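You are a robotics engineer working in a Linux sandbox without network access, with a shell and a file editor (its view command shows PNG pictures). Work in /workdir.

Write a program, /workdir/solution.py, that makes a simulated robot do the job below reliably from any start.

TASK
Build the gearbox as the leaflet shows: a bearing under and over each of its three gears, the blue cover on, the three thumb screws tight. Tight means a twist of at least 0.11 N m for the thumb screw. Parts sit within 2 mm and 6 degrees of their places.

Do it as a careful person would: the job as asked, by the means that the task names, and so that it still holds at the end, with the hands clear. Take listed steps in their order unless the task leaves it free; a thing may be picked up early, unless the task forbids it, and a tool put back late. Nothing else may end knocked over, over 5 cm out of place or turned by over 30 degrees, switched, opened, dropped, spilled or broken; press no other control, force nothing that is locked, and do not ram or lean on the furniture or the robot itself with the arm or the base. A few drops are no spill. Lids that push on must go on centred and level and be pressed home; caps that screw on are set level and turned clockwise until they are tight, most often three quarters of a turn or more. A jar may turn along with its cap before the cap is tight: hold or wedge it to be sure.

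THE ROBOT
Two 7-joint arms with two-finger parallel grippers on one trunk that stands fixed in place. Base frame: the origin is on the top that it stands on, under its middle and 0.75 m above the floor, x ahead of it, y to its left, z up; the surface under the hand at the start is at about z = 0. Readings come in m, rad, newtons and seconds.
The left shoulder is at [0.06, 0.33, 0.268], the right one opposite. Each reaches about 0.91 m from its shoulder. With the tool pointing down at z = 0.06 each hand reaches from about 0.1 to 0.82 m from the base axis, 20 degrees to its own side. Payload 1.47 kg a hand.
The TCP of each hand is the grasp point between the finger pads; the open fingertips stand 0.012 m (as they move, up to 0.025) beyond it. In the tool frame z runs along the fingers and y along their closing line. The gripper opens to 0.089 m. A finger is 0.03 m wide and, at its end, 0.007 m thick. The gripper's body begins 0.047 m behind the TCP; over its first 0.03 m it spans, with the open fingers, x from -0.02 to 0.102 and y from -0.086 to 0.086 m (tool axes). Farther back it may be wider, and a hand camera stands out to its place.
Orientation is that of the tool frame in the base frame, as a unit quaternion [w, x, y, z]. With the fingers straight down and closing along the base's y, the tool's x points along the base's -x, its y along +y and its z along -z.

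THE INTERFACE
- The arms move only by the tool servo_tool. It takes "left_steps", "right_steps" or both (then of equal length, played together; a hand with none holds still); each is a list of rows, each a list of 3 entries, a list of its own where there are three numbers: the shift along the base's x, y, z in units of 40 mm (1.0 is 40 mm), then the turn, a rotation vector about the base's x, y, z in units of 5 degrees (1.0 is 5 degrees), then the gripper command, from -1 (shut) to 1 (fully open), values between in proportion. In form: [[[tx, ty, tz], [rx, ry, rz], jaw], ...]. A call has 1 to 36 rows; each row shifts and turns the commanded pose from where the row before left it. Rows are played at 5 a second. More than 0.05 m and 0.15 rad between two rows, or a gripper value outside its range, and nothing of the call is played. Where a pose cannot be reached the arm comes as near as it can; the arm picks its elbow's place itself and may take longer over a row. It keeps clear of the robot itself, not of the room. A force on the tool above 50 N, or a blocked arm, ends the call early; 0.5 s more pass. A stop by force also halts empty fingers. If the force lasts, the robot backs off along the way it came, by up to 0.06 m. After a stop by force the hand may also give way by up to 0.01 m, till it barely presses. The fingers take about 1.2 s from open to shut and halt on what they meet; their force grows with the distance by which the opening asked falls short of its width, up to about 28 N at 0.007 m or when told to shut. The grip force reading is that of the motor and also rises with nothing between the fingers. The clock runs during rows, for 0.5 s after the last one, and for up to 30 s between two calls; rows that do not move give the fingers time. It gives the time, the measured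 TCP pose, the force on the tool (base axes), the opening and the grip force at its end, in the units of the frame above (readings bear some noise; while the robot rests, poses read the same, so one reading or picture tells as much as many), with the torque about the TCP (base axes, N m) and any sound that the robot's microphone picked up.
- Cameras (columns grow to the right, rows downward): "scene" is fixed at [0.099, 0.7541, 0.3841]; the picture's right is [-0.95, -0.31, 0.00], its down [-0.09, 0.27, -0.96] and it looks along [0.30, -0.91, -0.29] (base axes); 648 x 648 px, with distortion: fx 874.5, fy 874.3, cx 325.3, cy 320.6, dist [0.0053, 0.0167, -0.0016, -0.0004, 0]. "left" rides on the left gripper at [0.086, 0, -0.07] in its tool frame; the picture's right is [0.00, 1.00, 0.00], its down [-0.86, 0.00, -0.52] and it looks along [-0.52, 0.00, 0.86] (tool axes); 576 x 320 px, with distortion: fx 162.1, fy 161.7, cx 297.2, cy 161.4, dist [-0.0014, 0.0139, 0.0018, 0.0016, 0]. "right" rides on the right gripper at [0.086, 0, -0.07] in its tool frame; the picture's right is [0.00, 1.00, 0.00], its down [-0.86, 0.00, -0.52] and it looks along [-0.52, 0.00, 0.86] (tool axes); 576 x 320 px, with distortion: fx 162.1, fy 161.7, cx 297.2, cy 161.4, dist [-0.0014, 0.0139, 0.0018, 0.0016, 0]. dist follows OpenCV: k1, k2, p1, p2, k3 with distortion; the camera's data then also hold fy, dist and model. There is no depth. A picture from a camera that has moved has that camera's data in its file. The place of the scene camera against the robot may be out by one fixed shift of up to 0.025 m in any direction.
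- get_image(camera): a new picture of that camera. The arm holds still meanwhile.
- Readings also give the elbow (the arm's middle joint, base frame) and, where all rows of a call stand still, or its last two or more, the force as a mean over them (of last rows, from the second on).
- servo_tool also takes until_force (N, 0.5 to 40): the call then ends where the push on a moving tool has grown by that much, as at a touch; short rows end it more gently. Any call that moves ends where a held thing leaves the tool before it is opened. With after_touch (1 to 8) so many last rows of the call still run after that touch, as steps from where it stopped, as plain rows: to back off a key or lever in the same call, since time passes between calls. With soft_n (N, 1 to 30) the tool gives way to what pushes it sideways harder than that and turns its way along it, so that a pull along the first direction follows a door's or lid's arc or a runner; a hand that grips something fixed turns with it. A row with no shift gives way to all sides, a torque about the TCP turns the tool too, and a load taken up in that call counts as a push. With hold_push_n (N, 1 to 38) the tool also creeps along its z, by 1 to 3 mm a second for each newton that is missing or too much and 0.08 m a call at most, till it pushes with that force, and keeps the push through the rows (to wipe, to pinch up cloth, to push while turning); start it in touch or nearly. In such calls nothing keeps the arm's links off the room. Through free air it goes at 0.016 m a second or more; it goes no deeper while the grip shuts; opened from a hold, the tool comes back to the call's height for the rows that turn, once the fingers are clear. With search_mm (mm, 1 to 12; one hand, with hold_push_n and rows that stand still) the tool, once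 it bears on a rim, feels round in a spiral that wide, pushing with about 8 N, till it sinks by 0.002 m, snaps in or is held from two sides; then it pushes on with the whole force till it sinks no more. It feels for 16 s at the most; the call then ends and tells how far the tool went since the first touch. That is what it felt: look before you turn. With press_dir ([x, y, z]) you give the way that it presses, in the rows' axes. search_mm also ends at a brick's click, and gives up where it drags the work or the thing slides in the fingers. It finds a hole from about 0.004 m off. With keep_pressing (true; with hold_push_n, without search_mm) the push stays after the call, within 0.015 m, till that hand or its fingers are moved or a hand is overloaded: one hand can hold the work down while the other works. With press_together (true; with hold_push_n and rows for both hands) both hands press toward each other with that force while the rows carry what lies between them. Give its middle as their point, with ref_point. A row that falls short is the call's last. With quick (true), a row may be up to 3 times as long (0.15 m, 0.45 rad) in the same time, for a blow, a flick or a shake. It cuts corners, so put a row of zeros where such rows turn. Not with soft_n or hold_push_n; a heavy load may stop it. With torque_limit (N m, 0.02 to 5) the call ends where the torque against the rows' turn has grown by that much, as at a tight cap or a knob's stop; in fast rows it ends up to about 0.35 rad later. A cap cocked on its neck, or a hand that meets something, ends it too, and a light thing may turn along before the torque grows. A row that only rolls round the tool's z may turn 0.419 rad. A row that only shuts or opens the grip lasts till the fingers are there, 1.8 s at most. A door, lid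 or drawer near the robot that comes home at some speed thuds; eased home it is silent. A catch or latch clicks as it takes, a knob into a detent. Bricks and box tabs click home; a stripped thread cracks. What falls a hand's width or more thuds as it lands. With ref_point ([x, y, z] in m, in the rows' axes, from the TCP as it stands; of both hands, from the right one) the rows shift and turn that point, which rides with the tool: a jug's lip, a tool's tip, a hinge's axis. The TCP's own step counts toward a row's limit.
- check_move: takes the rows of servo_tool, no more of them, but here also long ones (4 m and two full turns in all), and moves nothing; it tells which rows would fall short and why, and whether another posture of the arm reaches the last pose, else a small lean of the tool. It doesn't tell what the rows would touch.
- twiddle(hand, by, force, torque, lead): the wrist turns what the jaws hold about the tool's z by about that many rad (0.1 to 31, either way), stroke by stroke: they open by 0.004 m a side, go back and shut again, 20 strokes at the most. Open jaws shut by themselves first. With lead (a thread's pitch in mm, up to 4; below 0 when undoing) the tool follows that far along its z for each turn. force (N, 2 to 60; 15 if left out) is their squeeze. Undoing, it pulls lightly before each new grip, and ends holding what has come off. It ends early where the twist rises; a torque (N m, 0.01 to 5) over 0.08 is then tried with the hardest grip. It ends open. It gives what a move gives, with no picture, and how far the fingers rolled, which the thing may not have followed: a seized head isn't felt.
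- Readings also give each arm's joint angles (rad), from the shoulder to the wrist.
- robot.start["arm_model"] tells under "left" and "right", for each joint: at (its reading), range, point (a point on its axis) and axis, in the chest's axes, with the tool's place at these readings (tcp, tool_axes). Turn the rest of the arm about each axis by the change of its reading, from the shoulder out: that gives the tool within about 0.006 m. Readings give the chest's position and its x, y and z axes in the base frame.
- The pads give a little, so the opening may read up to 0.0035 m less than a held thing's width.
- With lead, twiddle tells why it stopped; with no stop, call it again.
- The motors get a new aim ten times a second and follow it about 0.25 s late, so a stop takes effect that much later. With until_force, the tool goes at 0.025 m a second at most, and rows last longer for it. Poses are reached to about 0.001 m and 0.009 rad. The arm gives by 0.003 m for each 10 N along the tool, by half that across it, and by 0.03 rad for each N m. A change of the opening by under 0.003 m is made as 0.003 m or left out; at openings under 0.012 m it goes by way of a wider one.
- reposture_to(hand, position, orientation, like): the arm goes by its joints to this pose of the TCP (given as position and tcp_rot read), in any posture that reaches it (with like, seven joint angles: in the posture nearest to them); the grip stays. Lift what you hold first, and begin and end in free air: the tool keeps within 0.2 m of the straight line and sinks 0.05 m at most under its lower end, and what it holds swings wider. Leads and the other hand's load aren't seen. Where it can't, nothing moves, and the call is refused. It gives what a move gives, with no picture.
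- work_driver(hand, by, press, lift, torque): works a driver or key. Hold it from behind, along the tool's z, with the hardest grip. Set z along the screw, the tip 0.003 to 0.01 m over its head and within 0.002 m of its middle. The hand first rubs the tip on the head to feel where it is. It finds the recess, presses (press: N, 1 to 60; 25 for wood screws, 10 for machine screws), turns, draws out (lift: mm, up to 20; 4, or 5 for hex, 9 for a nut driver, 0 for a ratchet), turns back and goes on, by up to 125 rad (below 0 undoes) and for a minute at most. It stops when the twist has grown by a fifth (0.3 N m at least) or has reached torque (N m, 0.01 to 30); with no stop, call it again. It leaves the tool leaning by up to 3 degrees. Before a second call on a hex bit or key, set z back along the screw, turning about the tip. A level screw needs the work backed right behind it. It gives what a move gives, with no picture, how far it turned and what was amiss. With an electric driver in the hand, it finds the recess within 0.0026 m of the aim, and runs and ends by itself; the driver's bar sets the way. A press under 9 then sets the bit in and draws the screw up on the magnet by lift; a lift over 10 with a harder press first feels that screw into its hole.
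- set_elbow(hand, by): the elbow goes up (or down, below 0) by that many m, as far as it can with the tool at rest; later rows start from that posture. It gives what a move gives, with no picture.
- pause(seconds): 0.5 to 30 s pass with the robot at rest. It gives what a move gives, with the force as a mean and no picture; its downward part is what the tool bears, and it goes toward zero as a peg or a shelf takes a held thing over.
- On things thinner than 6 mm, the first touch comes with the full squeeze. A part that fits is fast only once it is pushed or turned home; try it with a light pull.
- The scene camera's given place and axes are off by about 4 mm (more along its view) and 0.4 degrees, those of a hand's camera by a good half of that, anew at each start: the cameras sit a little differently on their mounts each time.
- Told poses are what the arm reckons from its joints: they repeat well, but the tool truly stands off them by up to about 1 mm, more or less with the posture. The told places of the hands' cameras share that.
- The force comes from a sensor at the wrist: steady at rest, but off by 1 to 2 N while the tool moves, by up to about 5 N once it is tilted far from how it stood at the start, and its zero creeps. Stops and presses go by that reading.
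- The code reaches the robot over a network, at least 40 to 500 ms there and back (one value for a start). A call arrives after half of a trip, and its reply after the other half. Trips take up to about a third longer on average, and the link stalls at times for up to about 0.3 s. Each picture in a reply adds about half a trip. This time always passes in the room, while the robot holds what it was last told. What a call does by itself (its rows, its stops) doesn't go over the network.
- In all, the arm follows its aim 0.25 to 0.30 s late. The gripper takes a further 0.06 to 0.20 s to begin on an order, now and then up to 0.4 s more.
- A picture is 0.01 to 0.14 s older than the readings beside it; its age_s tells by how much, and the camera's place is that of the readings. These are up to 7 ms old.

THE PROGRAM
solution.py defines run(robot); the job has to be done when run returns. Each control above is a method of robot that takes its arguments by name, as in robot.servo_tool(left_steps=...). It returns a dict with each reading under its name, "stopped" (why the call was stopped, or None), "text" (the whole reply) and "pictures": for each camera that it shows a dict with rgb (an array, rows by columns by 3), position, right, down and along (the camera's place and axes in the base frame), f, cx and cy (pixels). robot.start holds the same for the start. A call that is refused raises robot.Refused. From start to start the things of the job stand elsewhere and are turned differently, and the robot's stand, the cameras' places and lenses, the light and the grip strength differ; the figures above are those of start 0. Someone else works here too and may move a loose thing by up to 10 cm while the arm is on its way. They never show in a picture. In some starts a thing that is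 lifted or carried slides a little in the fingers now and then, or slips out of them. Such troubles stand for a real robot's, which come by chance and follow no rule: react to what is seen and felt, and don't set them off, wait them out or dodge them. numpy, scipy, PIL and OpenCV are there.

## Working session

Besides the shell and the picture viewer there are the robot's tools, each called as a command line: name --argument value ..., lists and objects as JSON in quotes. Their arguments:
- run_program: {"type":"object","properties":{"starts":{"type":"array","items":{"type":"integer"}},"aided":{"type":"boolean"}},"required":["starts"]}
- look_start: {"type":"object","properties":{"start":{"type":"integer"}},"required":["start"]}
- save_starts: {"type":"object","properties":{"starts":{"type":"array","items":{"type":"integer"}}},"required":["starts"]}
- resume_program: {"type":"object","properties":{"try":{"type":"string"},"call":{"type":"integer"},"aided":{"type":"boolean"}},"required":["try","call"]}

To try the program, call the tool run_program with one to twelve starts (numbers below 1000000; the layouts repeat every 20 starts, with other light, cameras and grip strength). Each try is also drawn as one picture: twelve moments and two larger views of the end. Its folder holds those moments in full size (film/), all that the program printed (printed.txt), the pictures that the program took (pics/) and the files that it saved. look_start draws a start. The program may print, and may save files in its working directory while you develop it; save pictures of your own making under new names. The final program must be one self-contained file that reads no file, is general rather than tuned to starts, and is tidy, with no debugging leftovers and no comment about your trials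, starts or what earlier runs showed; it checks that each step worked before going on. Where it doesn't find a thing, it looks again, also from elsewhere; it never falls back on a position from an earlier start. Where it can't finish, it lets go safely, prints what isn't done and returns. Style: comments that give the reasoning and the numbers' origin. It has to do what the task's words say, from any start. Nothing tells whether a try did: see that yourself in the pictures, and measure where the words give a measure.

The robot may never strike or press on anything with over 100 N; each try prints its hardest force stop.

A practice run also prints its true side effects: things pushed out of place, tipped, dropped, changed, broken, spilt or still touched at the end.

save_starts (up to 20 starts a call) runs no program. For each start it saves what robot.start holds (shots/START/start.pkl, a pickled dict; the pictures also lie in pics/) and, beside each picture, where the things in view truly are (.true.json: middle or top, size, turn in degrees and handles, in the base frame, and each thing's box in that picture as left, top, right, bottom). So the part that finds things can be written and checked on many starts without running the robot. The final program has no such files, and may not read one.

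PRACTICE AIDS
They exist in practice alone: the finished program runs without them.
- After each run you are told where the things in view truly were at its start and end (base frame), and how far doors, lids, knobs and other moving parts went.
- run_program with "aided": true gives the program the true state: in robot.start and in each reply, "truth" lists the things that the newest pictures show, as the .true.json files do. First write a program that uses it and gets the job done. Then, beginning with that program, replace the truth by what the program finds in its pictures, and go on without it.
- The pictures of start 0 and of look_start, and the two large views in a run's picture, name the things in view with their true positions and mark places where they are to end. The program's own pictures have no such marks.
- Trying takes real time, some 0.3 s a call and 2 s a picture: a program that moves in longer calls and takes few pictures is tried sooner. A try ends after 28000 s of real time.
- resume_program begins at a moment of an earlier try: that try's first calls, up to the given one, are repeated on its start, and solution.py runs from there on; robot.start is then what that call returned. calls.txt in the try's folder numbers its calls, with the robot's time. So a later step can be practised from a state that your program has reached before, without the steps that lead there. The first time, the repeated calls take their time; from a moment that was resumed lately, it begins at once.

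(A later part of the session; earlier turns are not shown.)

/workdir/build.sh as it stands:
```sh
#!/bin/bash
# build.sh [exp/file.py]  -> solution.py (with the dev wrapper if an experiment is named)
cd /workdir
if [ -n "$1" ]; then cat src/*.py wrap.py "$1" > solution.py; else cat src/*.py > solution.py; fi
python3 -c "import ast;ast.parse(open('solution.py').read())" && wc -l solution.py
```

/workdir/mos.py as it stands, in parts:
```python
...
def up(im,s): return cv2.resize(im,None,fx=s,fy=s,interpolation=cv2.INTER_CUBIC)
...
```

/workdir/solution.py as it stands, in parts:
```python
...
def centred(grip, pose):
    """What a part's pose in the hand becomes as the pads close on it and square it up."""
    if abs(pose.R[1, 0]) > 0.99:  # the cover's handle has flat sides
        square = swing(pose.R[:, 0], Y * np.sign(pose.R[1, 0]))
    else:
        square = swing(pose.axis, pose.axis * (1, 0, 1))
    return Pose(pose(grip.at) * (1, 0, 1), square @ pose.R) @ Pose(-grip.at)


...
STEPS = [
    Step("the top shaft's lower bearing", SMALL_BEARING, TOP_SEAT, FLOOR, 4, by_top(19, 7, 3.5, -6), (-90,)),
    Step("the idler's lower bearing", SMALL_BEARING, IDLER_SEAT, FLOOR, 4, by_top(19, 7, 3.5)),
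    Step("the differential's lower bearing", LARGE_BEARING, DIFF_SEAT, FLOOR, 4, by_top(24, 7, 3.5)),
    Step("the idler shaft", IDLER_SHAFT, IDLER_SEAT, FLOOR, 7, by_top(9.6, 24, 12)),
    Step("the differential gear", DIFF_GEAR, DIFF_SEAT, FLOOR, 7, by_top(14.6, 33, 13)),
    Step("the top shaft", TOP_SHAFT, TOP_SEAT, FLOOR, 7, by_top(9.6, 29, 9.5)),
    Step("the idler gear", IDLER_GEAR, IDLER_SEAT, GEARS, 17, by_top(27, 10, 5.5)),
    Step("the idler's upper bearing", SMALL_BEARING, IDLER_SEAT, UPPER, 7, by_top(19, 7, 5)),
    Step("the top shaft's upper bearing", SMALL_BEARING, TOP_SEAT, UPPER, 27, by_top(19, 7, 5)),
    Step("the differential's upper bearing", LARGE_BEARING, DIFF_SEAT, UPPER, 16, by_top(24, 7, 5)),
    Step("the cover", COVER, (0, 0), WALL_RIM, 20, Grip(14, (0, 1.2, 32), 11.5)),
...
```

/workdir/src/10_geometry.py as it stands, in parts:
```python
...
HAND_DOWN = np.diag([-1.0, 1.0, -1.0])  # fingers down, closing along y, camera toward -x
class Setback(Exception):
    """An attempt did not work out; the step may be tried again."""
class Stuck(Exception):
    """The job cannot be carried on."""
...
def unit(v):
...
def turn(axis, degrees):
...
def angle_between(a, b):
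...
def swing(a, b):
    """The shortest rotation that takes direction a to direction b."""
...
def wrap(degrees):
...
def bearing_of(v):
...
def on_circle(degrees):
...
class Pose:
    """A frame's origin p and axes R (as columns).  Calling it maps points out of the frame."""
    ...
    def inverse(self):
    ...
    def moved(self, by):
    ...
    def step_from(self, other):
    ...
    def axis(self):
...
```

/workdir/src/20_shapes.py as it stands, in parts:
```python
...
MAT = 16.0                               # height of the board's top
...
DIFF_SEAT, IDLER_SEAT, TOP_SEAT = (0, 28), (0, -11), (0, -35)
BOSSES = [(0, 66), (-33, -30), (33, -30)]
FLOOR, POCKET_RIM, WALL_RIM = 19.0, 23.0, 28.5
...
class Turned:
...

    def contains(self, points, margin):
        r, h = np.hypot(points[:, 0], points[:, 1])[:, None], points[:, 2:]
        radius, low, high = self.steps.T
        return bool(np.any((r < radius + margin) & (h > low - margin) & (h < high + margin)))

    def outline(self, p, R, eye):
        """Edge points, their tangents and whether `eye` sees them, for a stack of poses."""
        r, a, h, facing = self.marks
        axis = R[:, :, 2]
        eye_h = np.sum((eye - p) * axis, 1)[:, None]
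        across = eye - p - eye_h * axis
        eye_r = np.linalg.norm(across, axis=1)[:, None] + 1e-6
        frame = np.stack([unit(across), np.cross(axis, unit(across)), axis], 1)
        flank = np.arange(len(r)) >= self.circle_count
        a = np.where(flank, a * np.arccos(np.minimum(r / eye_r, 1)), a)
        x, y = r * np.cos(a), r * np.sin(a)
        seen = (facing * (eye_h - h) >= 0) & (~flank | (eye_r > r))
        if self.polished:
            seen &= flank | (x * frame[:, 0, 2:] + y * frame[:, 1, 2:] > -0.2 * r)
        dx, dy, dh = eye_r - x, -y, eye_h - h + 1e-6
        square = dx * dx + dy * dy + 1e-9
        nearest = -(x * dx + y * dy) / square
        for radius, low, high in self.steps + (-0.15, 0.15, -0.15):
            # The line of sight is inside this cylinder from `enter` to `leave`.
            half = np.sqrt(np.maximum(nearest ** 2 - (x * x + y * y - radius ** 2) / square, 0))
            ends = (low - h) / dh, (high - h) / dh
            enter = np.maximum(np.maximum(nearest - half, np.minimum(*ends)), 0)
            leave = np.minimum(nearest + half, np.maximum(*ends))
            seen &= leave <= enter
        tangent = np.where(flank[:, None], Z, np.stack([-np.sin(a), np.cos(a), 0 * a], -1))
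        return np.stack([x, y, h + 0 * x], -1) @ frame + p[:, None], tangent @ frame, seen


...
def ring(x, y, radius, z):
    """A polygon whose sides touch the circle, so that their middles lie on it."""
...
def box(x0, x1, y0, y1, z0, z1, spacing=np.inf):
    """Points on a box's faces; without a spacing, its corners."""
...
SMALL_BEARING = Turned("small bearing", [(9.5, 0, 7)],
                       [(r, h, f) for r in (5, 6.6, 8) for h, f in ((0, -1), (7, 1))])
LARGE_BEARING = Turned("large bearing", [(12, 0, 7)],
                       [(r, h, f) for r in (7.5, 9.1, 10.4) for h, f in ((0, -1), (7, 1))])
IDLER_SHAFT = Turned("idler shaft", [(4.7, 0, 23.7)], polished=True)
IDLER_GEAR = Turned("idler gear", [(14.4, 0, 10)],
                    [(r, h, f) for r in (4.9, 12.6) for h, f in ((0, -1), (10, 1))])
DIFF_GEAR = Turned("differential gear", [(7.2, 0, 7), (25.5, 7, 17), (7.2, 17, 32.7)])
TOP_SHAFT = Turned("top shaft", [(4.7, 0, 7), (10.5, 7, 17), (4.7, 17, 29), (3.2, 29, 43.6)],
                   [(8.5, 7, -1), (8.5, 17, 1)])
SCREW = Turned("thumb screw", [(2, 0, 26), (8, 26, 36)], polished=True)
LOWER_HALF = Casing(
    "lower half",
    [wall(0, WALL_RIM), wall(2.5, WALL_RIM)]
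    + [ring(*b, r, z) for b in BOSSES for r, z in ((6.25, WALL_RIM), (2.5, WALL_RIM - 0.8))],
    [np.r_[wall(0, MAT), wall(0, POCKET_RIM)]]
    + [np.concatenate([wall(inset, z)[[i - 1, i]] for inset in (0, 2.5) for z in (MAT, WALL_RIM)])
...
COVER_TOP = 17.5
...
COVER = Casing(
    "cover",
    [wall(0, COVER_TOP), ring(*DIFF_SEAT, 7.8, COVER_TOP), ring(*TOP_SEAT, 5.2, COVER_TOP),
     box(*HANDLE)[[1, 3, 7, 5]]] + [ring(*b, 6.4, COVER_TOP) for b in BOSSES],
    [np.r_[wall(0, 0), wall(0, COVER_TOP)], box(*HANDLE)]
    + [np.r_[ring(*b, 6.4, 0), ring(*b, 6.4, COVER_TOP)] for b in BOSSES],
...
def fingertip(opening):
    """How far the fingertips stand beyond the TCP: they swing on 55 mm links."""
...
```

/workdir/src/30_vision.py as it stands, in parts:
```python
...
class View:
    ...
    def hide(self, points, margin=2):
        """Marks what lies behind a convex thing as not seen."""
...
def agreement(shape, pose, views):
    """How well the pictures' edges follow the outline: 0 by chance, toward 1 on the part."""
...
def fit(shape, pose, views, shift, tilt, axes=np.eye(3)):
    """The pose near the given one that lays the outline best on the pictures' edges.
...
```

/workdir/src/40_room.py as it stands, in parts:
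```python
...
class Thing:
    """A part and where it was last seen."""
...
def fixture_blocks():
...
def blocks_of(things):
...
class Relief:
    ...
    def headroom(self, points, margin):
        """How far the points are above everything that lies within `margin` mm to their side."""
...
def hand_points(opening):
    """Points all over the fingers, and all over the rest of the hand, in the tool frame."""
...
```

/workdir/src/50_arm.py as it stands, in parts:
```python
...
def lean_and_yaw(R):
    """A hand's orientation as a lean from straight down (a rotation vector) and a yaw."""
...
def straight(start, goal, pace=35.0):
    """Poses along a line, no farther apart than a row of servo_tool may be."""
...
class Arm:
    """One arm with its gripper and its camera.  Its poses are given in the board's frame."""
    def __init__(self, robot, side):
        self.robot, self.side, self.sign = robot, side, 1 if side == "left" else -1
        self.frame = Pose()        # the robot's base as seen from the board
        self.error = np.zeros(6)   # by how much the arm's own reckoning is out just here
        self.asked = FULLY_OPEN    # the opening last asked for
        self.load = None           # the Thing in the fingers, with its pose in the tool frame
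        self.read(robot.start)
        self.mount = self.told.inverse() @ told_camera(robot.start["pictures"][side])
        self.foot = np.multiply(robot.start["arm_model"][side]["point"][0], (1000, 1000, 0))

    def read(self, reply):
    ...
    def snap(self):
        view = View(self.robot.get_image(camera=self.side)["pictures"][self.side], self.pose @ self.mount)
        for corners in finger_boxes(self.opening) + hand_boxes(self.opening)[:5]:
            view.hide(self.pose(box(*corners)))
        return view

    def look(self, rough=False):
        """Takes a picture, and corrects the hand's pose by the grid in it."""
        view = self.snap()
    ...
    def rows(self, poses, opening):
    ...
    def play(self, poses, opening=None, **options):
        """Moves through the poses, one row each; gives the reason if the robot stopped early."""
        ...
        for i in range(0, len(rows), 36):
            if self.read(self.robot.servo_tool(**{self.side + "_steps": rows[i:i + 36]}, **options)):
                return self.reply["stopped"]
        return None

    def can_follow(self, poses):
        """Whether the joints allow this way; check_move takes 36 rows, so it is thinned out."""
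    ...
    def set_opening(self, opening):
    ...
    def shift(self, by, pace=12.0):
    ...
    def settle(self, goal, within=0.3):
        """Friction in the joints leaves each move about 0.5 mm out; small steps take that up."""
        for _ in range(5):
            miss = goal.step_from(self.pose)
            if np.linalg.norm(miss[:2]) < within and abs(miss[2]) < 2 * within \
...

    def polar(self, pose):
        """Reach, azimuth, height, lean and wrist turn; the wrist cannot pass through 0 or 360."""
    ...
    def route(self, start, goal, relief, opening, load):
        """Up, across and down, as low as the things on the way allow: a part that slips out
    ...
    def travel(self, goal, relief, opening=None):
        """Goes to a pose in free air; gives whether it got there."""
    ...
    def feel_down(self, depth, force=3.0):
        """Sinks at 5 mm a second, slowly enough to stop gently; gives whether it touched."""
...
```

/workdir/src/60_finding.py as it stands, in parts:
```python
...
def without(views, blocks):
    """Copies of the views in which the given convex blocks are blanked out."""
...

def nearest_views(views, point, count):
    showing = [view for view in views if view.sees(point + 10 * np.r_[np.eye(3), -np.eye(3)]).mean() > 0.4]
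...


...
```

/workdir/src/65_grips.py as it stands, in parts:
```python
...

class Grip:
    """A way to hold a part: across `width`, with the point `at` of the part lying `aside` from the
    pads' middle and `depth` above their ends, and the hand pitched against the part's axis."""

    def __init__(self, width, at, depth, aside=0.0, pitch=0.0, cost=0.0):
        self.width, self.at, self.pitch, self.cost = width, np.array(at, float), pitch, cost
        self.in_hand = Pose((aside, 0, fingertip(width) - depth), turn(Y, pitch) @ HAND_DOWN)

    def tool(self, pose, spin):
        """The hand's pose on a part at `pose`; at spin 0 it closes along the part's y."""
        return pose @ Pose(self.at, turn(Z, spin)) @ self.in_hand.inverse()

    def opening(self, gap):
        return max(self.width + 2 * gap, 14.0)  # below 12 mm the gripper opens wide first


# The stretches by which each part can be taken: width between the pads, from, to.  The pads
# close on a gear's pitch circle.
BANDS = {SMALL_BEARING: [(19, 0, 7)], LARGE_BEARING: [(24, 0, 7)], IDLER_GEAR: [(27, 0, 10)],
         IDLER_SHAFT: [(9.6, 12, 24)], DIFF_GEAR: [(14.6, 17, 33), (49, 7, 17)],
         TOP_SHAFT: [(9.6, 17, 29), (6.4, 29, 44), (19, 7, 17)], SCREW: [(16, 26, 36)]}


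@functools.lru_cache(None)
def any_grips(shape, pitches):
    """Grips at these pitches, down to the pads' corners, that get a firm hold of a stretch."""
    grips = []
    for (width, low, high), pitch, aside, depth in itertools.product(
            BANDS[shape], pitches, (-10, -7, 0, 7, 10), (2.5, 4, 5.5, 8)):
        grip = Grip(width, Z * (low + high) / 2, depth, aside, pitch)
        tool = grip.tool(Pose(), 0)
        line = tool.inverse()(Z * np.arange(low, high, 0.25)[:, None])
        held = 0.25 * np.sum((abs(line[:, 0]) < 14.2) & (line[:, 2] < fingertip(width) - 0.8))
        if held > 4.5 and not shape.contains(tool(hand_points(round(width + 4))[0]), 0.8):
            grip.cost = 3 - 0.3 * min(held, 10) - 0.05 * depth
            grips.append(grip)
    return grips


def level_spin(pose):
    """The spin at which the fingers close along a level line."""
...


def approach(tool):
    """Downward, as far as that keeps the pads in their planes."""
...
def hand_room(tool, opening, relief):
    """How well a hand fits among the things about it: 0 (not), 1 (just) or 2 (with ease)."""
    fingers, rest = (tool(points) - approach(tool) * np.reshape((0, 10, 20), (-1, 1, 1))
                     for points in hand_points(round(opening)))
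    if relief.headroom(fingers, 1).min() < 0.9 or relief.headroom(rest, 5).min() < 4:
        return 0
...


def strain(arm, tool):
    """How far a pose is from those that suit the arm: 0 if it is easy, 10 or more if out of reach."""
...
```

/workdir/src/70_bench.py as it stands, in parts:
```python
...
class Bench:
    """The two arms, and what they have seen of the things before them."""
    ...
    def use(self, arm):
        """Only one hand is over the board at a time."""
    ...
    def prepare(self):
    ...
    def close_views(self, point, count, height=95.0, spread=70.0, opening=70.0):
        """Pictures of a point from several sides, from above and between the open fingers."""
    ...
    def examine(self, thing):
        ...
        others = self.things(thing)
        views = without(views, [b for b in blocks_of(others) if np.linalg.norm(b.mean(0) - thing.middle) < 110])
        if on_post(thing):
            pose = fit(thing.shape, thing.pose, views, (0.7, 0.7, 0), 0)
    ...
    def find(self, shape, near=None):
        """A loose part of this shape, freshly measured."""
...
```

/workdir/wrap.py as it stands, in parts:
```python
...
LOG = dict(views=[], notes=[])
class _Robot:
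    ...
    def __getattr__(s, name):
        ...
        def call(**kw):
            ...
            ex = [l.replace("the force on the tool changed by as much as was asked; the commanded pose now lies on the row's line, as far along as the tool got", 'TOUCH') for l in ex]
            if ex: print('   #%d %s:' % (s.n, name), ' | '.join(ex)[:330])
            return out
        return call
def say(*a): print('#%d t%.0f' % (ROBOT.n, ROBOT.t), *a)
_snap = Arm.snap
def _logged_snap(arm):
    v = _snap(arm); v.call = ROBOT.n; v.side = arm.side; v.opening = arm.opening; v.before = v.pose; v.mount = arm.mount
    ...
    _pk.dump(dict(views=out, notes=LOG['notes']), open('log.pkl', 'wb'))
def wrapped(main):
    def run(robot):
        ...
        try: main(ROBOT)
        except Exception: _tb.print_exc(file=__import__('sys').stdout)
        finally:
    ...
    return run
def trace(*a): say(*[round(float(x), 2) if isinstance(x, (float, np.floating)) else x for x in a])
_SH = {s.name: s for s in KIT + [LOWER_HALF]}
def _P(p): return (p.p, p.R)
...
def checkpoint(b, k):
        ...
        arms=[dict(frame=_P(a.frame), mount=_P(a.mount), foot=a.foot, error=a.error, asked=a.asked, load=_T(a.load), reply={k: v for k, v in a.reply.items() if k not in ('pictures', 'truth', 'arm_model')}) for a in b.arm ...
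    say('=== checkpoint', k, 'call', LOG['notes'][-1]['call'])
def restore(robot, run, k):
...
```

```bash
cd /workdir && python3 - <<'E'
s=open('src/65_grips.py').read()
a=s.index('class Grip:'); b=s.index('def level_spin(')
s=s[:a]+'''class Grip:
    """A way to hold a part: across `width`, with the point `at` of the part lying `aside` from the
    pads' middle and `depth` above their ends, and the hand pitched and spun against the part."""

    def __init__(self, width, at, depth, aside=0.0, pitch=0.0, spin=0.0):
        self.width, self.at, self.cost = width, np.array(at, float), 0.0
        self.held = Pose((aside, 0, fingertip(width) - depth),
                         turn(Y, pitch) @ HAND_DOWN @ turn(Z, -spin)) @ Pose(-self.at)

    def tool(self, pose, spin=0.0):
        """The hand's pose on a part at `pose`; at spin 0 it closes along the part's y."""
        return pose @ Pose(R=turn(Z, spin)) @ self.held.inverse()

    def opening(self, gap):
        return max(self.width + 2 * gap, 14.0)  # below 12 mm the gripper opens wide first


# The stretches by which each part can be taken: width between the pads, from, to.  The pads
# close on a gear's pitch circle.
BANDS = {SMALL_BEARING: [(19, 0, 7)], LARGE_BEARING: [(24, 0, 7)], IDLER_GEAR: [(27, 0, 10)],
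         IDLER_SHAFT: [(9.6, 14, 24), (9.6, 7, 17)], DIFF_GEAR: [(14.6, 17, 33), (49, 7, 17)],
         TOP_SHAFT: [(9.6, 17, 29), (6.4, 29, 44), (19, 7, 17)], SCREW: [(16, 26, 36), (4, 4, 16)]}


@functools.lru_cache(None)
def any_grips(shape):
    """Grips at all pitches, out to the pads' corners, that get a firm hold of a stretch.  They
    come in families of one stretch and pitch, the firmest of each first."""
    families = []
    for (width, low, high), pitch in itertools.product(BANDS.get(shape, ()), range(-165, 181, 15)):
        family = []
        for aside, depth in itertools.product((-12, -10, -7, 0, 7, 10, 12), (2.5, 4, 5.5, 8)):
            grip = Grip(width, Z * (low + high) / 2, depth, aside, pitch)
            line = grip.held(Z * np.arange(low, high, 0.25)[:, None])
            bearing = 0.25 * np.sum((abs(line[:, 0]) < 14.2) & (line[:, 2] < fingertip(width) - 0.8))
            if bearing > 4.5 and not shape.contains(grip.held.inverse()(hand_points(round(width + 4))[0]), 0.8):
                grip.cost = 3.5 - 0.3 * min(bearing, 10) - 0.05 * depth
                family.append(grip)
        families.append(sorted(family, key=lambda grip: grip.cost))
    return families


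'''+s[b:]
s=s.replace('''    fingers, rest = (tool(points) - approach(tool) * np.reshape((0, 10, 20), (-1, 1, 1))
                     for points in hand_points(round(opening)))
''','''    fingers, rest = (tool(points) for points in hand_points(round(opening)))
    if abs(tool.R[2, 1]) > 0.1:  # it does not come straight down
        fingers, rest = (p - approach(tool) * np.reshape((0, 10, 20), (-1, 1, 1)) for p in (fingers, rest))
''')
open('src/65_grips.py','w').write(s)

s=open('src/50_arm.py').read()
s=s.replace('''            view.hide(self.pose(box(*corners)))
        return view
''','''            view.hide(self.pose(box(*corners)))
        for x, y, _ in self.foot * ((1, 1, 1), (1, -1, 1)):  # bolts there look like parts
            view.hide(self.frame(np.r_[ring(x, y, 68, 0), ring(x, y, 68, 60)]))
        return view
''')
s=s.replace('''            if self.read(self.robot.servo_tool(**{self.side + "_steps": rows[i:i + 36]}, **options)):
                return self.reply["stopped"]
        return None
''','''            stopped = self.read(self.robot.servo_tool(**{self.side + "_steps": rows[i:i + 36]}, **options))
            if self.load and self.asked == 0 and ("left the tool" in str(stopped) or self.opening < 2):
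                lost, self.load = self.load, None
                raise Setback("the %s slipped out of the fingers" % lost.shape.name)
            if stopped:
                return stopped
        return None
''')
s=s.replace("        for _ in range(5):\n            miss","        for _ in range(4):\n            miss")
open('src/50_arm.py','w').write(s)

s=open('src/70_bench.py').read()
s=s.replace('''        views = without(views, [b for b in blocks_of(others) if np.linalg.norm(b.mean(0) - thing.middle) < 110])
''','''        views = without(views, in_the_way(thing, others))
''')
open('src/70_bench.py','w').write(s)
s=open('src/60_finding.py').read()
s=s.replace('''def nearest_views(''','''def in_the_way(thing, others):
    """The blocks near a thing that reach high enough to hide some of it."""
    low = thing.pose(thing.shape.skin)[:, 2].min()
    return [block for block in fixture_blocks() + blocks_of(others)
            if np.linalg.norm(block.mean(0) - thing.middle) < 110 and block[:, 2].max() > low + 4.5
            and not thing.shape.contains(thing.pose.inverse()(block.mean(0, keepdims=True)), 4)]


def nearest_views(''')
open('src/60_finding.py','w').write(s)
s=open('src/20_shapes.py').read()
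s=s.replace('''    def outline(self, p, R, eye):
        points = self.points @''','''    def contains(self, points, margin):
        return bool(np.any(np.all((points > self.skin.min(0) - margin) & (points < self.skin.max(0) + margin), 1)))

    def outline(self, p, R, eye):
        points = self.points @''')
open('src/20_shapes.py','w').write(s)
E
cat > src/80_handling.py <<'E'

# ------------------------------------------------------------------------------- handling

class Plan:
    """One arm's way to take a thing, seen at `pose`, and to bring it to its goal."""

    def __init__(self, arm, grip, pose, opening, pick, place):
        self.arm, self.grip, self.pose, self.opening, self.pick, self.place = arm, grip, pose, opening, pick, place


def hover(tool, opening, top):
    """The pose backed off from `tool` until the fingers are above the height `top`."""
    lowest = tool(hand_points(round(opening))[0])[:, 2].min()
    return tool.moved(approach(tool) * max(top - lowest, 0) / approach(tool)[2])


def picks_for(grip, shape, pose, relief):
    """Where the hand can take a part with this grip: cost, opening and pose of the hand."""
    for spin in (0,) if shape is COVER else level_spin(pose) + np.arange(0, 360, 15):
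        tool = grip.tool(pose, spin)
        lean, roll = angle_between(tool.axis, -Z), np.degrees(np.arcsin(abs(tool.R[2, 1])))
        for gap in (5.0, 2.5) if lean < 72 and roll < 35 else ():
            room = hand_room(tool, grip.opening(gap), relief)
            if room:
                yield 4 - 2 * room + 2 * (gap < 5) + (lean / 40) ** 2 + (roll / 12) ** 2, grip.opening(gap), tool
                break


def plan_move(bench, thing, families, placings):
    """The easiest way to take `thing` with a grip out of one of the families, and to bring it to
    one of the hand poses that placings(grip) offers with their costs; None if there is none."""
    shape, relief, options = thing.shape, bench.relief(thing), []
    poses = [thing.pose] + [thing.pose @ Pose(2 * shape.middle, HAND_DOWN)] * shape.reversible
    for pose, family in itertools.product(poses, families):
        for grip in family:
            picks = list(picks_for(grip, shape, pose, relief))
            places = list(placings(grip)) if picks else []
            for arm in bench.arms if places else ():
                ends = [(cost + strain(arm, tool), arm.polar(tool)[6], tool) for cost, tool in places]
                for cost, opening, pick in picks:
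                    cost += grip.cost + strain(arm, pick) + (arm is not bench.busy)
                    wrist = arm.polar(pick)[6]
                    ranked = sorted(((cost + c + abs(w - wrist) / 150, tool) for c, w, tool in ends), key=lambda o: o[0])
                    options += [(c, Plan(arm, grip, pose, opening, pick, tool)) for c, tool in ranked[:6:2]]
            if places:
                break
    top, failed = thing.pose(shape.skin)[:, 2].max(), []
    for cost, plan in sorted(options, key=lambda o: o[0]):
        if len(failed) == 14 or cost > 30:
            break
        if any(f.arm is plan.arm and np.trace(f.pick.R.T @ plan.pick.R) > 2.9
               and np.trace(f.place.R.T @ plan.place.R) > 2.7 for f in failed):
            continue
        arm, above = bench.use(plan.arm), hover(plan.pick, plan.opening, top + 8)
        load = Thing(shape, plan.pick.inverse() @ plan.pose)
        if arm.can_follow(arm.route(arm.pose, above, relief, plan.opening, None) + [plan.pick]
                          + arm.route(plan.pick, plan.place, relief, plan.opening, load)):
            trace("plan", shape.name, arm.side, cost, len(failed), "pick", lean_and_yaw(plan.pick.R), "place", lean_and_yaw(plan.place.R), plan.opening, plan.grip.width, plan.grip.held(plan.grip.at))
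            return plan
        failed.append(plan)
    trace("no plan", shape.name, len(options), len(failed))
    return None


def centred(shape, grip, pose):
    """What a part's pose in the hand becomes as the pads close on it and square it up."""
    if shape is COVER:  # its handle has flat sides
        square = swing(pose.R[:, 0], Y * np.sign(pose.R[1, 0]))
    else:
        square = swing(pose.axis, pose.axis * (1, 0, 1))
    return Pose(pose(grip.at) * (1, 0, 1), square @ pose.R) @ Pose(-grip.at)


def take(bench, thing, plan):
    """Picks a thing up; it is then the arm's load."""
    arm, shape = plan.arm, thing.shape
    above = hover(plan.pick, plan.opening, thing.pose(shape.skin)[:, 2].max() + 8)
    if not arm.travel(above, bench.relief(), plan.opening):
        raise Setback("the hand did not get to the %s" % shape.name)
    view = arm.look()
    still = fit(shape, thing.pose, [view], (1, 1, 0), 0)
    trace("take", shape.name, still.p - thing.pose.p, agreement(shape, still, [view]), thing.score, view.registered)
    if agreement(shape, still, [view]) < 0.4 * thing.score or np.linalg.norm(still.p - thing.pose.p) > 2.5:
        raise Setback("the %s has moved" % shape.name)
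    arm.settle(above, 0.7)
    way = plan.pick.p - above.p
    if arm.play(straight(arm.pose, plan.pick.moved(-unit(way) * 2), 2.5), until_force=5):
        arm.shift(above.p - arm.pose.p)
        raise Setback("the fingers met something beside the %s" % shape.name)
    arm.settle(plan.pick, 0.4)
    arm.set_opening(0)
    trace("gripped", arm.opening, arm.pose.step_from(plan.pick)[:3], arm.reply[arm.side + "_force"])
    if not -2.5 < arm.opening - plan.grip.width < 2.5:
        arm.set_opening(max(plan.opening, arm.opening + 4))
        arm.shift(-way)
        raise Setback("the fingers did not close on the %s as they should" % shape.name)
    bench.loose.remove(thing)
    arm.load = Thing(shape, centred(shape, plan.grip, arm.pose.inverse() @ plan.pose))
    arm.grip = plan.grip
    arm.shift(Z * 12, 3.0)


def measure_load(arm, view):
    """Sees how the part sits in the fingers.  Between the pads it can only have slid in their
    plane, and have turned about the line along which they close."""
    shape, tool = arm.load.shape, arm.pose
    expected = tool @ arm.load.pose
    near = fit(shape, expected, [view], (0.6, 0.1, 0.5), (0.1, 1.0, 0.1), tool.R)
    slid = fit(shape, expected, [view], (2.0, 0.1, 2.5), (0.1, 7.0, 0.1), tool.R)
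    scores = [agreement(shape, pose, [view]) for pose in (expected, near, slid)]
    trace("load", shape.name, arm.opening, np.array(scores), *[((tool.inverse() @ seen @ Pose(arm.grip.at)).step_from(arm.load.pose @ Pose(arm.grip.at)) * (1, 1, 1, 57, 57, 57))[[0, 2, 4]] for seen in (near, slid)], view.registered)
    LOG['notes'].append(dict(k='load', call=view.call, shape=shape.name, tool=_P(tool), load=_P(arm.load.pose), at=arm.grip.at))
    if scores[2] > max(0.35, scores[1] + 0.1):
        arm.load.pose = tool.inverse() @ slid


def let_go(arm, top):
    """Opens the fingers a little and draws them up clear of the height `top`."""
    arm.set_opening(arm.grip.opening(2.5))
    arm.load = None
    arm.shift(hover(arm.pose, arm.opening, top + 10).p - arm.pose.p, 5.0)


def free_spots(relief, near):
    """The nearest few places on the mat that have 36 mm of room all round."""
    cells = np.array(list(itertools.product(range(-100, 101, 20), range(-220, 221, 20), [MAT])))
    around = np.concatenate([on_circle(np.arange(0, 360, 10)) * r for r in (0, 8, 16, 24, 32)])
    found = []
    for cell in sorted(cells[relief.headroom(cells[:, None] + around, 4) > -0.5], key=lambda c: np.linalg.norm(c - near)):
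        if all(np.linalg.norm(cell - other) > 90 for other in found):
            found.append(cell)
    return found[:3]


def release_tilts(thing):
    """How far from upright a part may be let go, and still end up fit to be taken."""
    if thing.shape is SCREW:
        return 90, 105  # its head is the heavy end: it lies, or stands on that
    if thing.shape is TOP_SHAFT and thing.pose.axis[2] < -0.5:
        return 50, 75, 100  # upside down, it is turned over in two goes
    return (0,) if thing.shape in (IDLER_SHAFT, TOP_SHAFT, COVER) else (0, 20, 40, 55)


def resting_places(thing, held, opening, spots, relief):
    """Hand poses, with their costs, at which a part held like this just touches the mat."""
    for tilt, sign in itertools.product(release_tilts(thing), (1, -1)):
        R = turn(Y, sign * tilt) @ swing(HAND_DOWN @ held.axis, Z) @ HAND_DOWN
        middle, skin = held(thing.shape.middle) @ R.T, held(thing.shape.skin) @ R.T
        tool = Pose(-np.r_[middle[:2], skin[:, 2].min()], R)
        lean = angle_between(tool.axis, -Z)
        if lean < 72 and tool(np.concatenate(hand_points(round(opening))))[:, 2].min() > 1 and (tilt or sign > 0):
            for spot, yaw in itertools.product(spots, range(0, 360, 30)):
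                place = Pose(spot, turn(Z, yaw)) @ tool
                if hand_room(place, opening, relief):
                    yield ((tilt - release_tilts(thing)[0]) / 12 + (lean / 40) ** 2
                           + np.linalg.norm(spot - thing.middle) / 150, place)


def set_down(bench, arm, place):
    """Puts the load down on the mat, where it is a loose thing again."""
    if not arm.travel(place.moved(Z * 12), bench.relief()):
        raise Setback("the hand did not get to a free place")
    arm.look()
    arm.settle(place.moved(Z * 8), 0.7)
    arm.feel_down(14, 2.0)
    thing = Thing(arm.load.shape, arm.pose @ arm.load.pose)
    let_go(arm, thing.pose(thing.shape.skin)[:, 2].max())
    bench.loose.append(thing)


def lay_aside(bench, arm):
    """Gets rid of a load that could not be put in, so that it can be taken afresh."""
    relief, thing = bench.relief(), Thing(arm.load.shape, arm.pose @ arm.load.pose)
    places = resting_places(thing, arm.load.pose, arm.grip.opening(2.5), free_spots(relief, thing.middle), relief)
    ranked = sorted(places, key=lambda o: o[0] + strain(arm, o[1]) + np.linalg.norm(o[1].step_from(arm.pose)[3:]))
    for _, place in ranked[:12]:
        if arm.can_follow(arm.route(arm.pose, place, relief, arm.opening, arm.load)):
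            return set_down(bench, arm, place)
    raise Stuck("there is no place to put the %s down" % thing.shape.name)


def rearrange(bench, thing, families):
    """Brings a part that lies badly to a free place, the right way up or nearer to it."""
    relief = bench.relief(thing)
    spots = free_spots(relief, thing.middle)
    plan = plan_move(bench, thing, families + any_grips(thing.shape),
                     lambda grip: resting_places(thing, grip.held, grip.opening(2.5), spots, relief))
    if not plan:
        raise Setback("the hands cannot get at the %s" % thing.shape.name)
    take(bench, thing, plan)
    set_down(bench, plan.arm, plan.place)


def feel_home(arm, goal, engaged, slack):
    """Lowers the load onto its seat, the hand to `goal`; they first meet `engaged` mm higher.
    Gives whether it got to within `slack` mm of there."""
    down = (-Z @ arm.frame.R).tolist()

    def short():
        return arm.pose.p[2] - goal.p[2] > slack

    def show(tag):
        trace("  feel", tag, arm.pose.p - goal.p, arm.reply[arm.side + "_force"], arm.opening)

    arm.settle(goal.moved(Z * (engaged + 2.5)), 0.3)
    show("start")
    for push in ({}, {"hold_push_n": 5}, {"hold_push_n": 8, "search_mm": 3}, {"hold_push_n": 8, "search_mm": 4}):
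        if push:
            arm.play([arm.pose] * 2, press_dir=down, **push)
            show(push)
        if short():
            arm.feel_down(arm.pose.p[2] - goal.p[2] + 1)
            show("down")
        if not short():
            return True
    return False
E
cat > src/90_job.py <<'E'

# -------------------------------------------------------------------------------- the job

class Step:
    """A part, its place in the lower half, how far above it the two first meet, how far short of
    it the part may be let go, the grips for it, and the ways round that the hand may stand."""

    def __init__(self, what, shape, seat, height, engaged, slack, grips, spins=(90, -90)):
        self.what, self.shape, self.place = what, shape, Pose((*seat, height))
        self.engaged, self.slack, self.spins = engaged, slack, spins
        self.families = [[grip] for grip in grips]


def by_top(width, top, depth, aside=0.0):
    return [Grip(width, Z * top, depth, aside)]


GEARS, UPPER = FLOOR + 7, FLOOR + 17  # bearings are 7 mm high, gears 10 mm
# A lying screw is taken by the head with a corner of the pads, and the hand then swings by 90 degrees.
SCREW_GRIPS = [Grip(16, Z * 31, 4, -10 * np.sign(pitch), pitch) for pitch in (-70, -60, -45, -30, 30, 45, 60, 70)]
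STEPS = [
    Step("the top shaft's lower bearing", SMALL_BEARING, TOP_SEAT, FLOOR, 4, 2, by_top(19, 7, 3.2, -6), (-90,)),
    Step("the idler's lower bearing", SMALL_BEARING, IDLER_SEAT, FLOOR, 4, 2, by_top(19, 7, 3.2)),
    Step("the differential's lower bearing", LARGE_BEARING, DIFF_SEAT, FLOOR, 4, 2, by_top(24, 7, 3.2)),
    Step("the idler shaft", IDLER_SHAFT, IDLER_SEAT, FLOOR, 7, 2.5, by_top(9.6, 24, 12)),
    Step("the differential gear", DIFF_GEAR, DIFF_SEAT, FLOOR, 7, 2.5, by_top(14.6, 33, 13)),
    Step("the top shaft", TOP_SHAFT, TOP_SEAT, FLOOR, 7, 2.5, by_top(9.6, 29, 9.5)),
    Step("the idler gear", IDLER_GEAR, IDLER_SEAT, GEARS, 17, 2.5, by_top(27, 10, 5.5)),
    Step("the idler's upper bearing", SMALL_BEARING, IDLER_SEAT, UPPER, 7, 2.5, by_top(19, 7, 5)),
    Step("the top shaft's upper bearing", SMALL_BEARING, TOP_SEAT, UPPER, 27, 2.5, by_top(19, 7, 5)),
    Step("the differential's upper bearing", LARGE_BEARING, DIFF_SEAT, UPPER, 16, 2.5, by_top(24, 7, 5)),
    Step("the cover", COVER, (0, 0), WALL_RIM, 20, 1.5, [Grip(14, (0, 1.2, 32), 11.5, spin=s) for s in (90, -90)], (0,)),
] + [Step("thumb screw %d" % (i + 1), SCREW, boss, WALL_RIM + COVER_TOP - 9, 9, 3, SCREW_GRIPS, range(0, 360, 15))
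     for i, boss in enumerate(BOSSES)]


def seatings(bench, step, grip, relief):
    """The hand's poses, with their costs, in which it can bring a part to its seat."""
    for spin in step.spins:
        tool = grip.tool(bench.housing.pose @ step.place, spin)
        room = hand_room(tool, grip.opening(2.5), relief) if step.shape is SCREW else 2
        if room:
            yield 4 - 2 * room + (angle_between(tool.axis, -Z) / 40) ** 2, tool


def put_in(bench, step, plan):
    """Carries the load to its seat, lowers it onto that and lets go."""
    arm, shape = plan.arm, step.shape
    if not arm.travel(plan.place.moved(Z * (step.engaged + 16)), bench.relief()):
        raise Setback("the hand did not get to the housing")
    view = arm.look()
    measure_load(arm, view)
    carried = Thing(shape, arm.pose @ arm.load.pose)
    if shape is SCREW:
        cover = bench.housing.pose @ Pose(Z * WALL_RIM)
        hidden = without([view], blocks_of([carried] + [t for t in bench.built if t.shape is SCREW]))
        seen = fit(COVER, cover, hidden, (0.7, 0.7, 0), (0, 0, 0.5))
        trace("cover", seen.p, bearing_of(seen.R[:, 0]), agreement(COVER, seen, hidden), view.registered)
        bench.housing.pose = seen @ Pose(-Z * WALL_RIM)
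    else:
        hidden = without([view], blocks_of(bench.built + [carried]))
        bench.housing.pose = fit(LOWER_HALF, bench.housing.pose, hidden, (0.5, 0.5, 0), (0, 0, 0.5))
        trace("housing", bench.housing.pose.p, bearing_of(bench.housing.pose.R[:, 0]), agreement(LOWER_HALF, bench.housing.pose, hidden), view.registered)
    seat = bench.housing.pose @ step.place
    if shape is not COVER:
        held = plan.place @ arm.load.pose
        seat = Pose(seat.p, swing(held.axis, Z) @ held.R)
    goal = seat @ arm.load.pose.inverse()
    if angle_between(goal.axis, plan.place.axis) > 12:
        raise Setback("the %s has turned in the fingers" % shape.name)
    if not feel_home(arm, goal, step.engaged, step.slack):
        arm.shift(goal.p + Z * (step.engaged + 10) - arm.pose.p, 3.0)
        raise Setback("%s does not go in" % step.what)
    let_go(arm, seat(shape.skin)[:, 2].max() + step.slack)
    return seat


def check_seated(bench, step, seat):
    """Looks at the part from two sides; if it is not in its place, it counts as loose again."""
    shape = step.shape
    if shape is SCREW:  # let go, it drops until it meets the thread
        seat = Pose((*seat.p[:2], WALL_RIM - 1))
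    thing = Thing(shape, seat)
    views = bench.close_views(thing.middle, 2, 95.0)
    seen = fit(shape, seat, views, 1.2, 3)
    off = (seen @ Pose(shape.middle)).step_from(seat @ Pose(shape.middle))
    trace("seated", off * (1, 1, 1, 57, 57, 57), agreement(shape, seat, views), agreement(shape, seen, views))
    LOG['notes'].append(dict(k='seated', calls=[v.call for v in views], shape=shape.name, seat=_P(seat)))
    bench.built.append(thing)


def fit_part(bench, step):
    near = None
    for _ in range(8):
        try:
            if bench.busy.load:
                lay_aside(bench, bench.busy)
            thing = bench.find(step.shape, near)
            trace("found", step.what, thing.middle, thing.pose.axis, thing.score)
            relief = bench.relief(thing)
            plan = plan_move(bench, thing, step.families, lambda grip: seatings(bench, step, grip, relief))
            if not plan:
                rearrange(bench, thing, step.families)
                continue
            take(bench, thing, plan)
            return check_seated(bench, step, put_in(bench, step, plan))
        except Setback as setback:
            print("Again:", setback)
            trace("SETBACK", setback, bench.busy.pose.p)
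            near = bench.busy.pose.p
    raise Stuck("%s could not be put in" % step.what)
E
sed -i 's/        self.load = None           # the Thing in the fingers, with its pose in the tool frame/&\n        self.grip = None           # the Grip that holds it/' src/50_arm.py
python3 - <<'E'
s=open('/workdir/wrap.py').read()
s=s.replace("if ex: print('   #%d %s:' % (s.n, name), ' | '.join(ex)[:330])","if ex and ex != ['x'] and not (len(ex) == 1 and 'TOUCH' in ex[0]): print('   #%d %s:' % (s.n, name), ' | '.join(ex)[:500], file=TR, flush=True)")
s=s.replace("def say(*a): print('#%d t%.0f' % (ROBOT.n, ROBOT.t), *a)","TR = open('trace.txt', 'w')\ndef say(*a): print('#%d t%.0f' % (ROBOT.n + ROBOT.base, ROBOT.t), *a, file=TR, flush=True)")
a=s.index('def _logged_snap'); b=s.index('def wrapped')
s=s[:a]+'''_last = []
def _flush():
    for v in _last:
        LOG['views'].append(dict(call=v.call, side=v.side, opening=v.opening, p=v.pose.p, R=v.pose.R, p0=v.before.p, R0=v.before.R, mp=v.mount.p, mR=v.mount.R, reg=v.registered, tag=getattr(v, 'tag', ''),
                focal=v.focal, centre=v.centre, lens=v.lens, free=cv2.imencode('.png', (v.free * 255).astype(np.uint8))[1].tobytes()))
    _last.clear()
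def _logged_snap(arm):
    _flush()
    v = _snap(arm); v.call = ROBOT.n + ROBOT.base; v.side = arm.side; v.opening = arm.opening; v.before = v.pose; v.mount = arm.mount
    _last.append(v); return v
Arm.snap = _logged_snap
def dump():
    _flush(); _pk.dump(LOG, open('log.pkl', 'wb'))
'''+s[b:]
s=s.replace("except Exception: _tb.print_exc(file=__import__('sys').stdout)","except Exception as e: _tb.print_exc(file=TR); TR.flush(); print('EXC', repr(e)[:150])")
s=s.replace("def trace(*a): say(*[round(float(x), 2) if isinstance(x, (float, np.floating)) else x for x in a])","def _f(x): return round(float(x), 2) if isinstance(x, (float, np.floating)) else '%s/%.0f' % (np.degrees(x[0][:2]).round(), x[1]) if isinstance(x, tuple) and len(x) == 2 and isinstance(x[0], np.ndarray) else x\ndef trace(*a): say(*map(_f, a))")
s=s.replace("    say('=== checkpoint', k, 'call', LOG['notes'][-1]['call'])","    say('=== checkpoint', k); dump()")
s=s.replace("s.n, name), ' | '","s.n + s.base, name), ' | '")
open('/workdir/wrap.py','w').write(s)
E
cat > exp/parts.py <<'E'
def main(robot):
    b=Bench(robot); b.prepare()
    for t in b.loose:
        if 'bearing' not in t.shape.name: trace(t.shape.name,t.middle+b.arms[0].frame.inverse().p,t.pose.axis,t.score)
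    for k,step in enumerate(STEPS[:12]):
        checkpoint(b,k); fit_part(b,step)
    checkpoint(b,12)
run=wrapped(main)
E
cat > /tmp/a.py <<'E'
exec(open('/workdir/dev.py').read())
for g in SCREW_GRIPS:
    print(g.held.axis, g.held(Z*31), g.held(Z*0))
t=time.time()
for sh in BANDS: print(sh.name,[len(f) for f in any_grips(sh)],time.time()-t)
E
python3 /tmp/a.py
```

```text
[ 0.94  0.   -0.34] [10.    0.   20.95] [-19.13   0.    31.55]
[ 0.87  0.   -0.5 ] [10.    0.   20.95] [-16.85   0.    36.45]
[ 0.71  0.   -0.71] [10.    0.   20.95] [-11.92   0.    42.87]
[ 0.5   0.   -0.87] [10.    0.   20.95] [-5.5  0.  47.8]
[-0.5   0.   -0.87] [-10.     0.    20.95] [ 5.5  0.  47.8]
[-0.71  0.   -0.71] [-10.     0.    20.95] [11.92  0.   42.87]
[-0.87  0.   -0.5 ] [-10.     0.    20.95] [16.85  0.   36.45]
[-0.94  0.   -0.34] [-10.     0.    20.95] [19.13  0.   31.55]
small bearing [28, 28, 28, 28, 28, 28, 28, 28, 28, 28, 28, 28, 28, 28, 28, 28, 28, 28, 28, 28, 28, 28, 28, 28] 0.0378568172454834
large bearing [28, 28, 28, 28, 28, 28, 28, 28, 28, 28, 28, 28, 28, 28, 28, 28, 28, 28, 28, 28, 28, 28, 28, 28] 0.07499122619628906
idler gear [28, 28, 28, 28, 28, 28, 28, 28, 28, 28, 28, 28, 28, 28, 28, 28, 28, 28, 28, 28, 28, 28, 28, 28] 0.11209940910339355
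idler shaft [28, 28, 28, 28, 28, 28, 28, 28, 28, 28, 28, 28, 28, 28, 28, 28, 28, 28, 28, 28, 28, 28, 28, 28, 28, 28, 28, 28, 28, 28, 28, 28, 28, 28, 28, 28, 28, 28, 28, 28, 28, 28, 28, 28, 28, 28, 28, 28] 0.1851062774658203
differential gear [0, 0, 0, 0, 0, 8, 8, 7, 5, 6, 9, 21, 9, 6, 5, 7, 8, 8, 0, 0, 0, 0, 0, 0, 28, 28, 28, 28, 28, 28, 28, 28, 28, 28, 28, 28, 28, 28, 28, 28, 28, 28, 28, 28, 28, 28, 28, 28] 0.2766304016113281
top shaft [0, 0, 0, 0, 3, 8, 4, 2, 2, 3, 8, 14, 8, 3, 2, 2, 4, 8, 3, 0, 0, 0, 0, 0, 0, 0, 4, 7, 8, 8, 8, 8, 14, 17, 21, 21, 21, 17, 14, 8, 8, 8, 8, 7, 4, 0, 0, 0, 28, 28, 28, 28, 28, 28, 28, 28, 28, 28, 28, 28, 28, 28, 28, 28, 28, 28, 28, 28, 28, 28, 28, 28] 0.41513776779174805
thumb screw [28, 28, 28, 28, 28, 28, 28, 28, 28, 28, 28, 28, 28, 28, 28, 28, 28, 28, 28, 28, 28, 28, 28, 28, 28, 28, 24, 14, 13, 16, 12, 12, 8, 0, 0, 0, 0, 0, 8, 12, 12, 16, 13, 14, 24, 28, 28, 28] 0.508070707321167
```

```bash
cd /workdir && ./build.sh exp/parts.py && rm -f V004.pkl V005.pkl
```

```text
1586 solution.py
```

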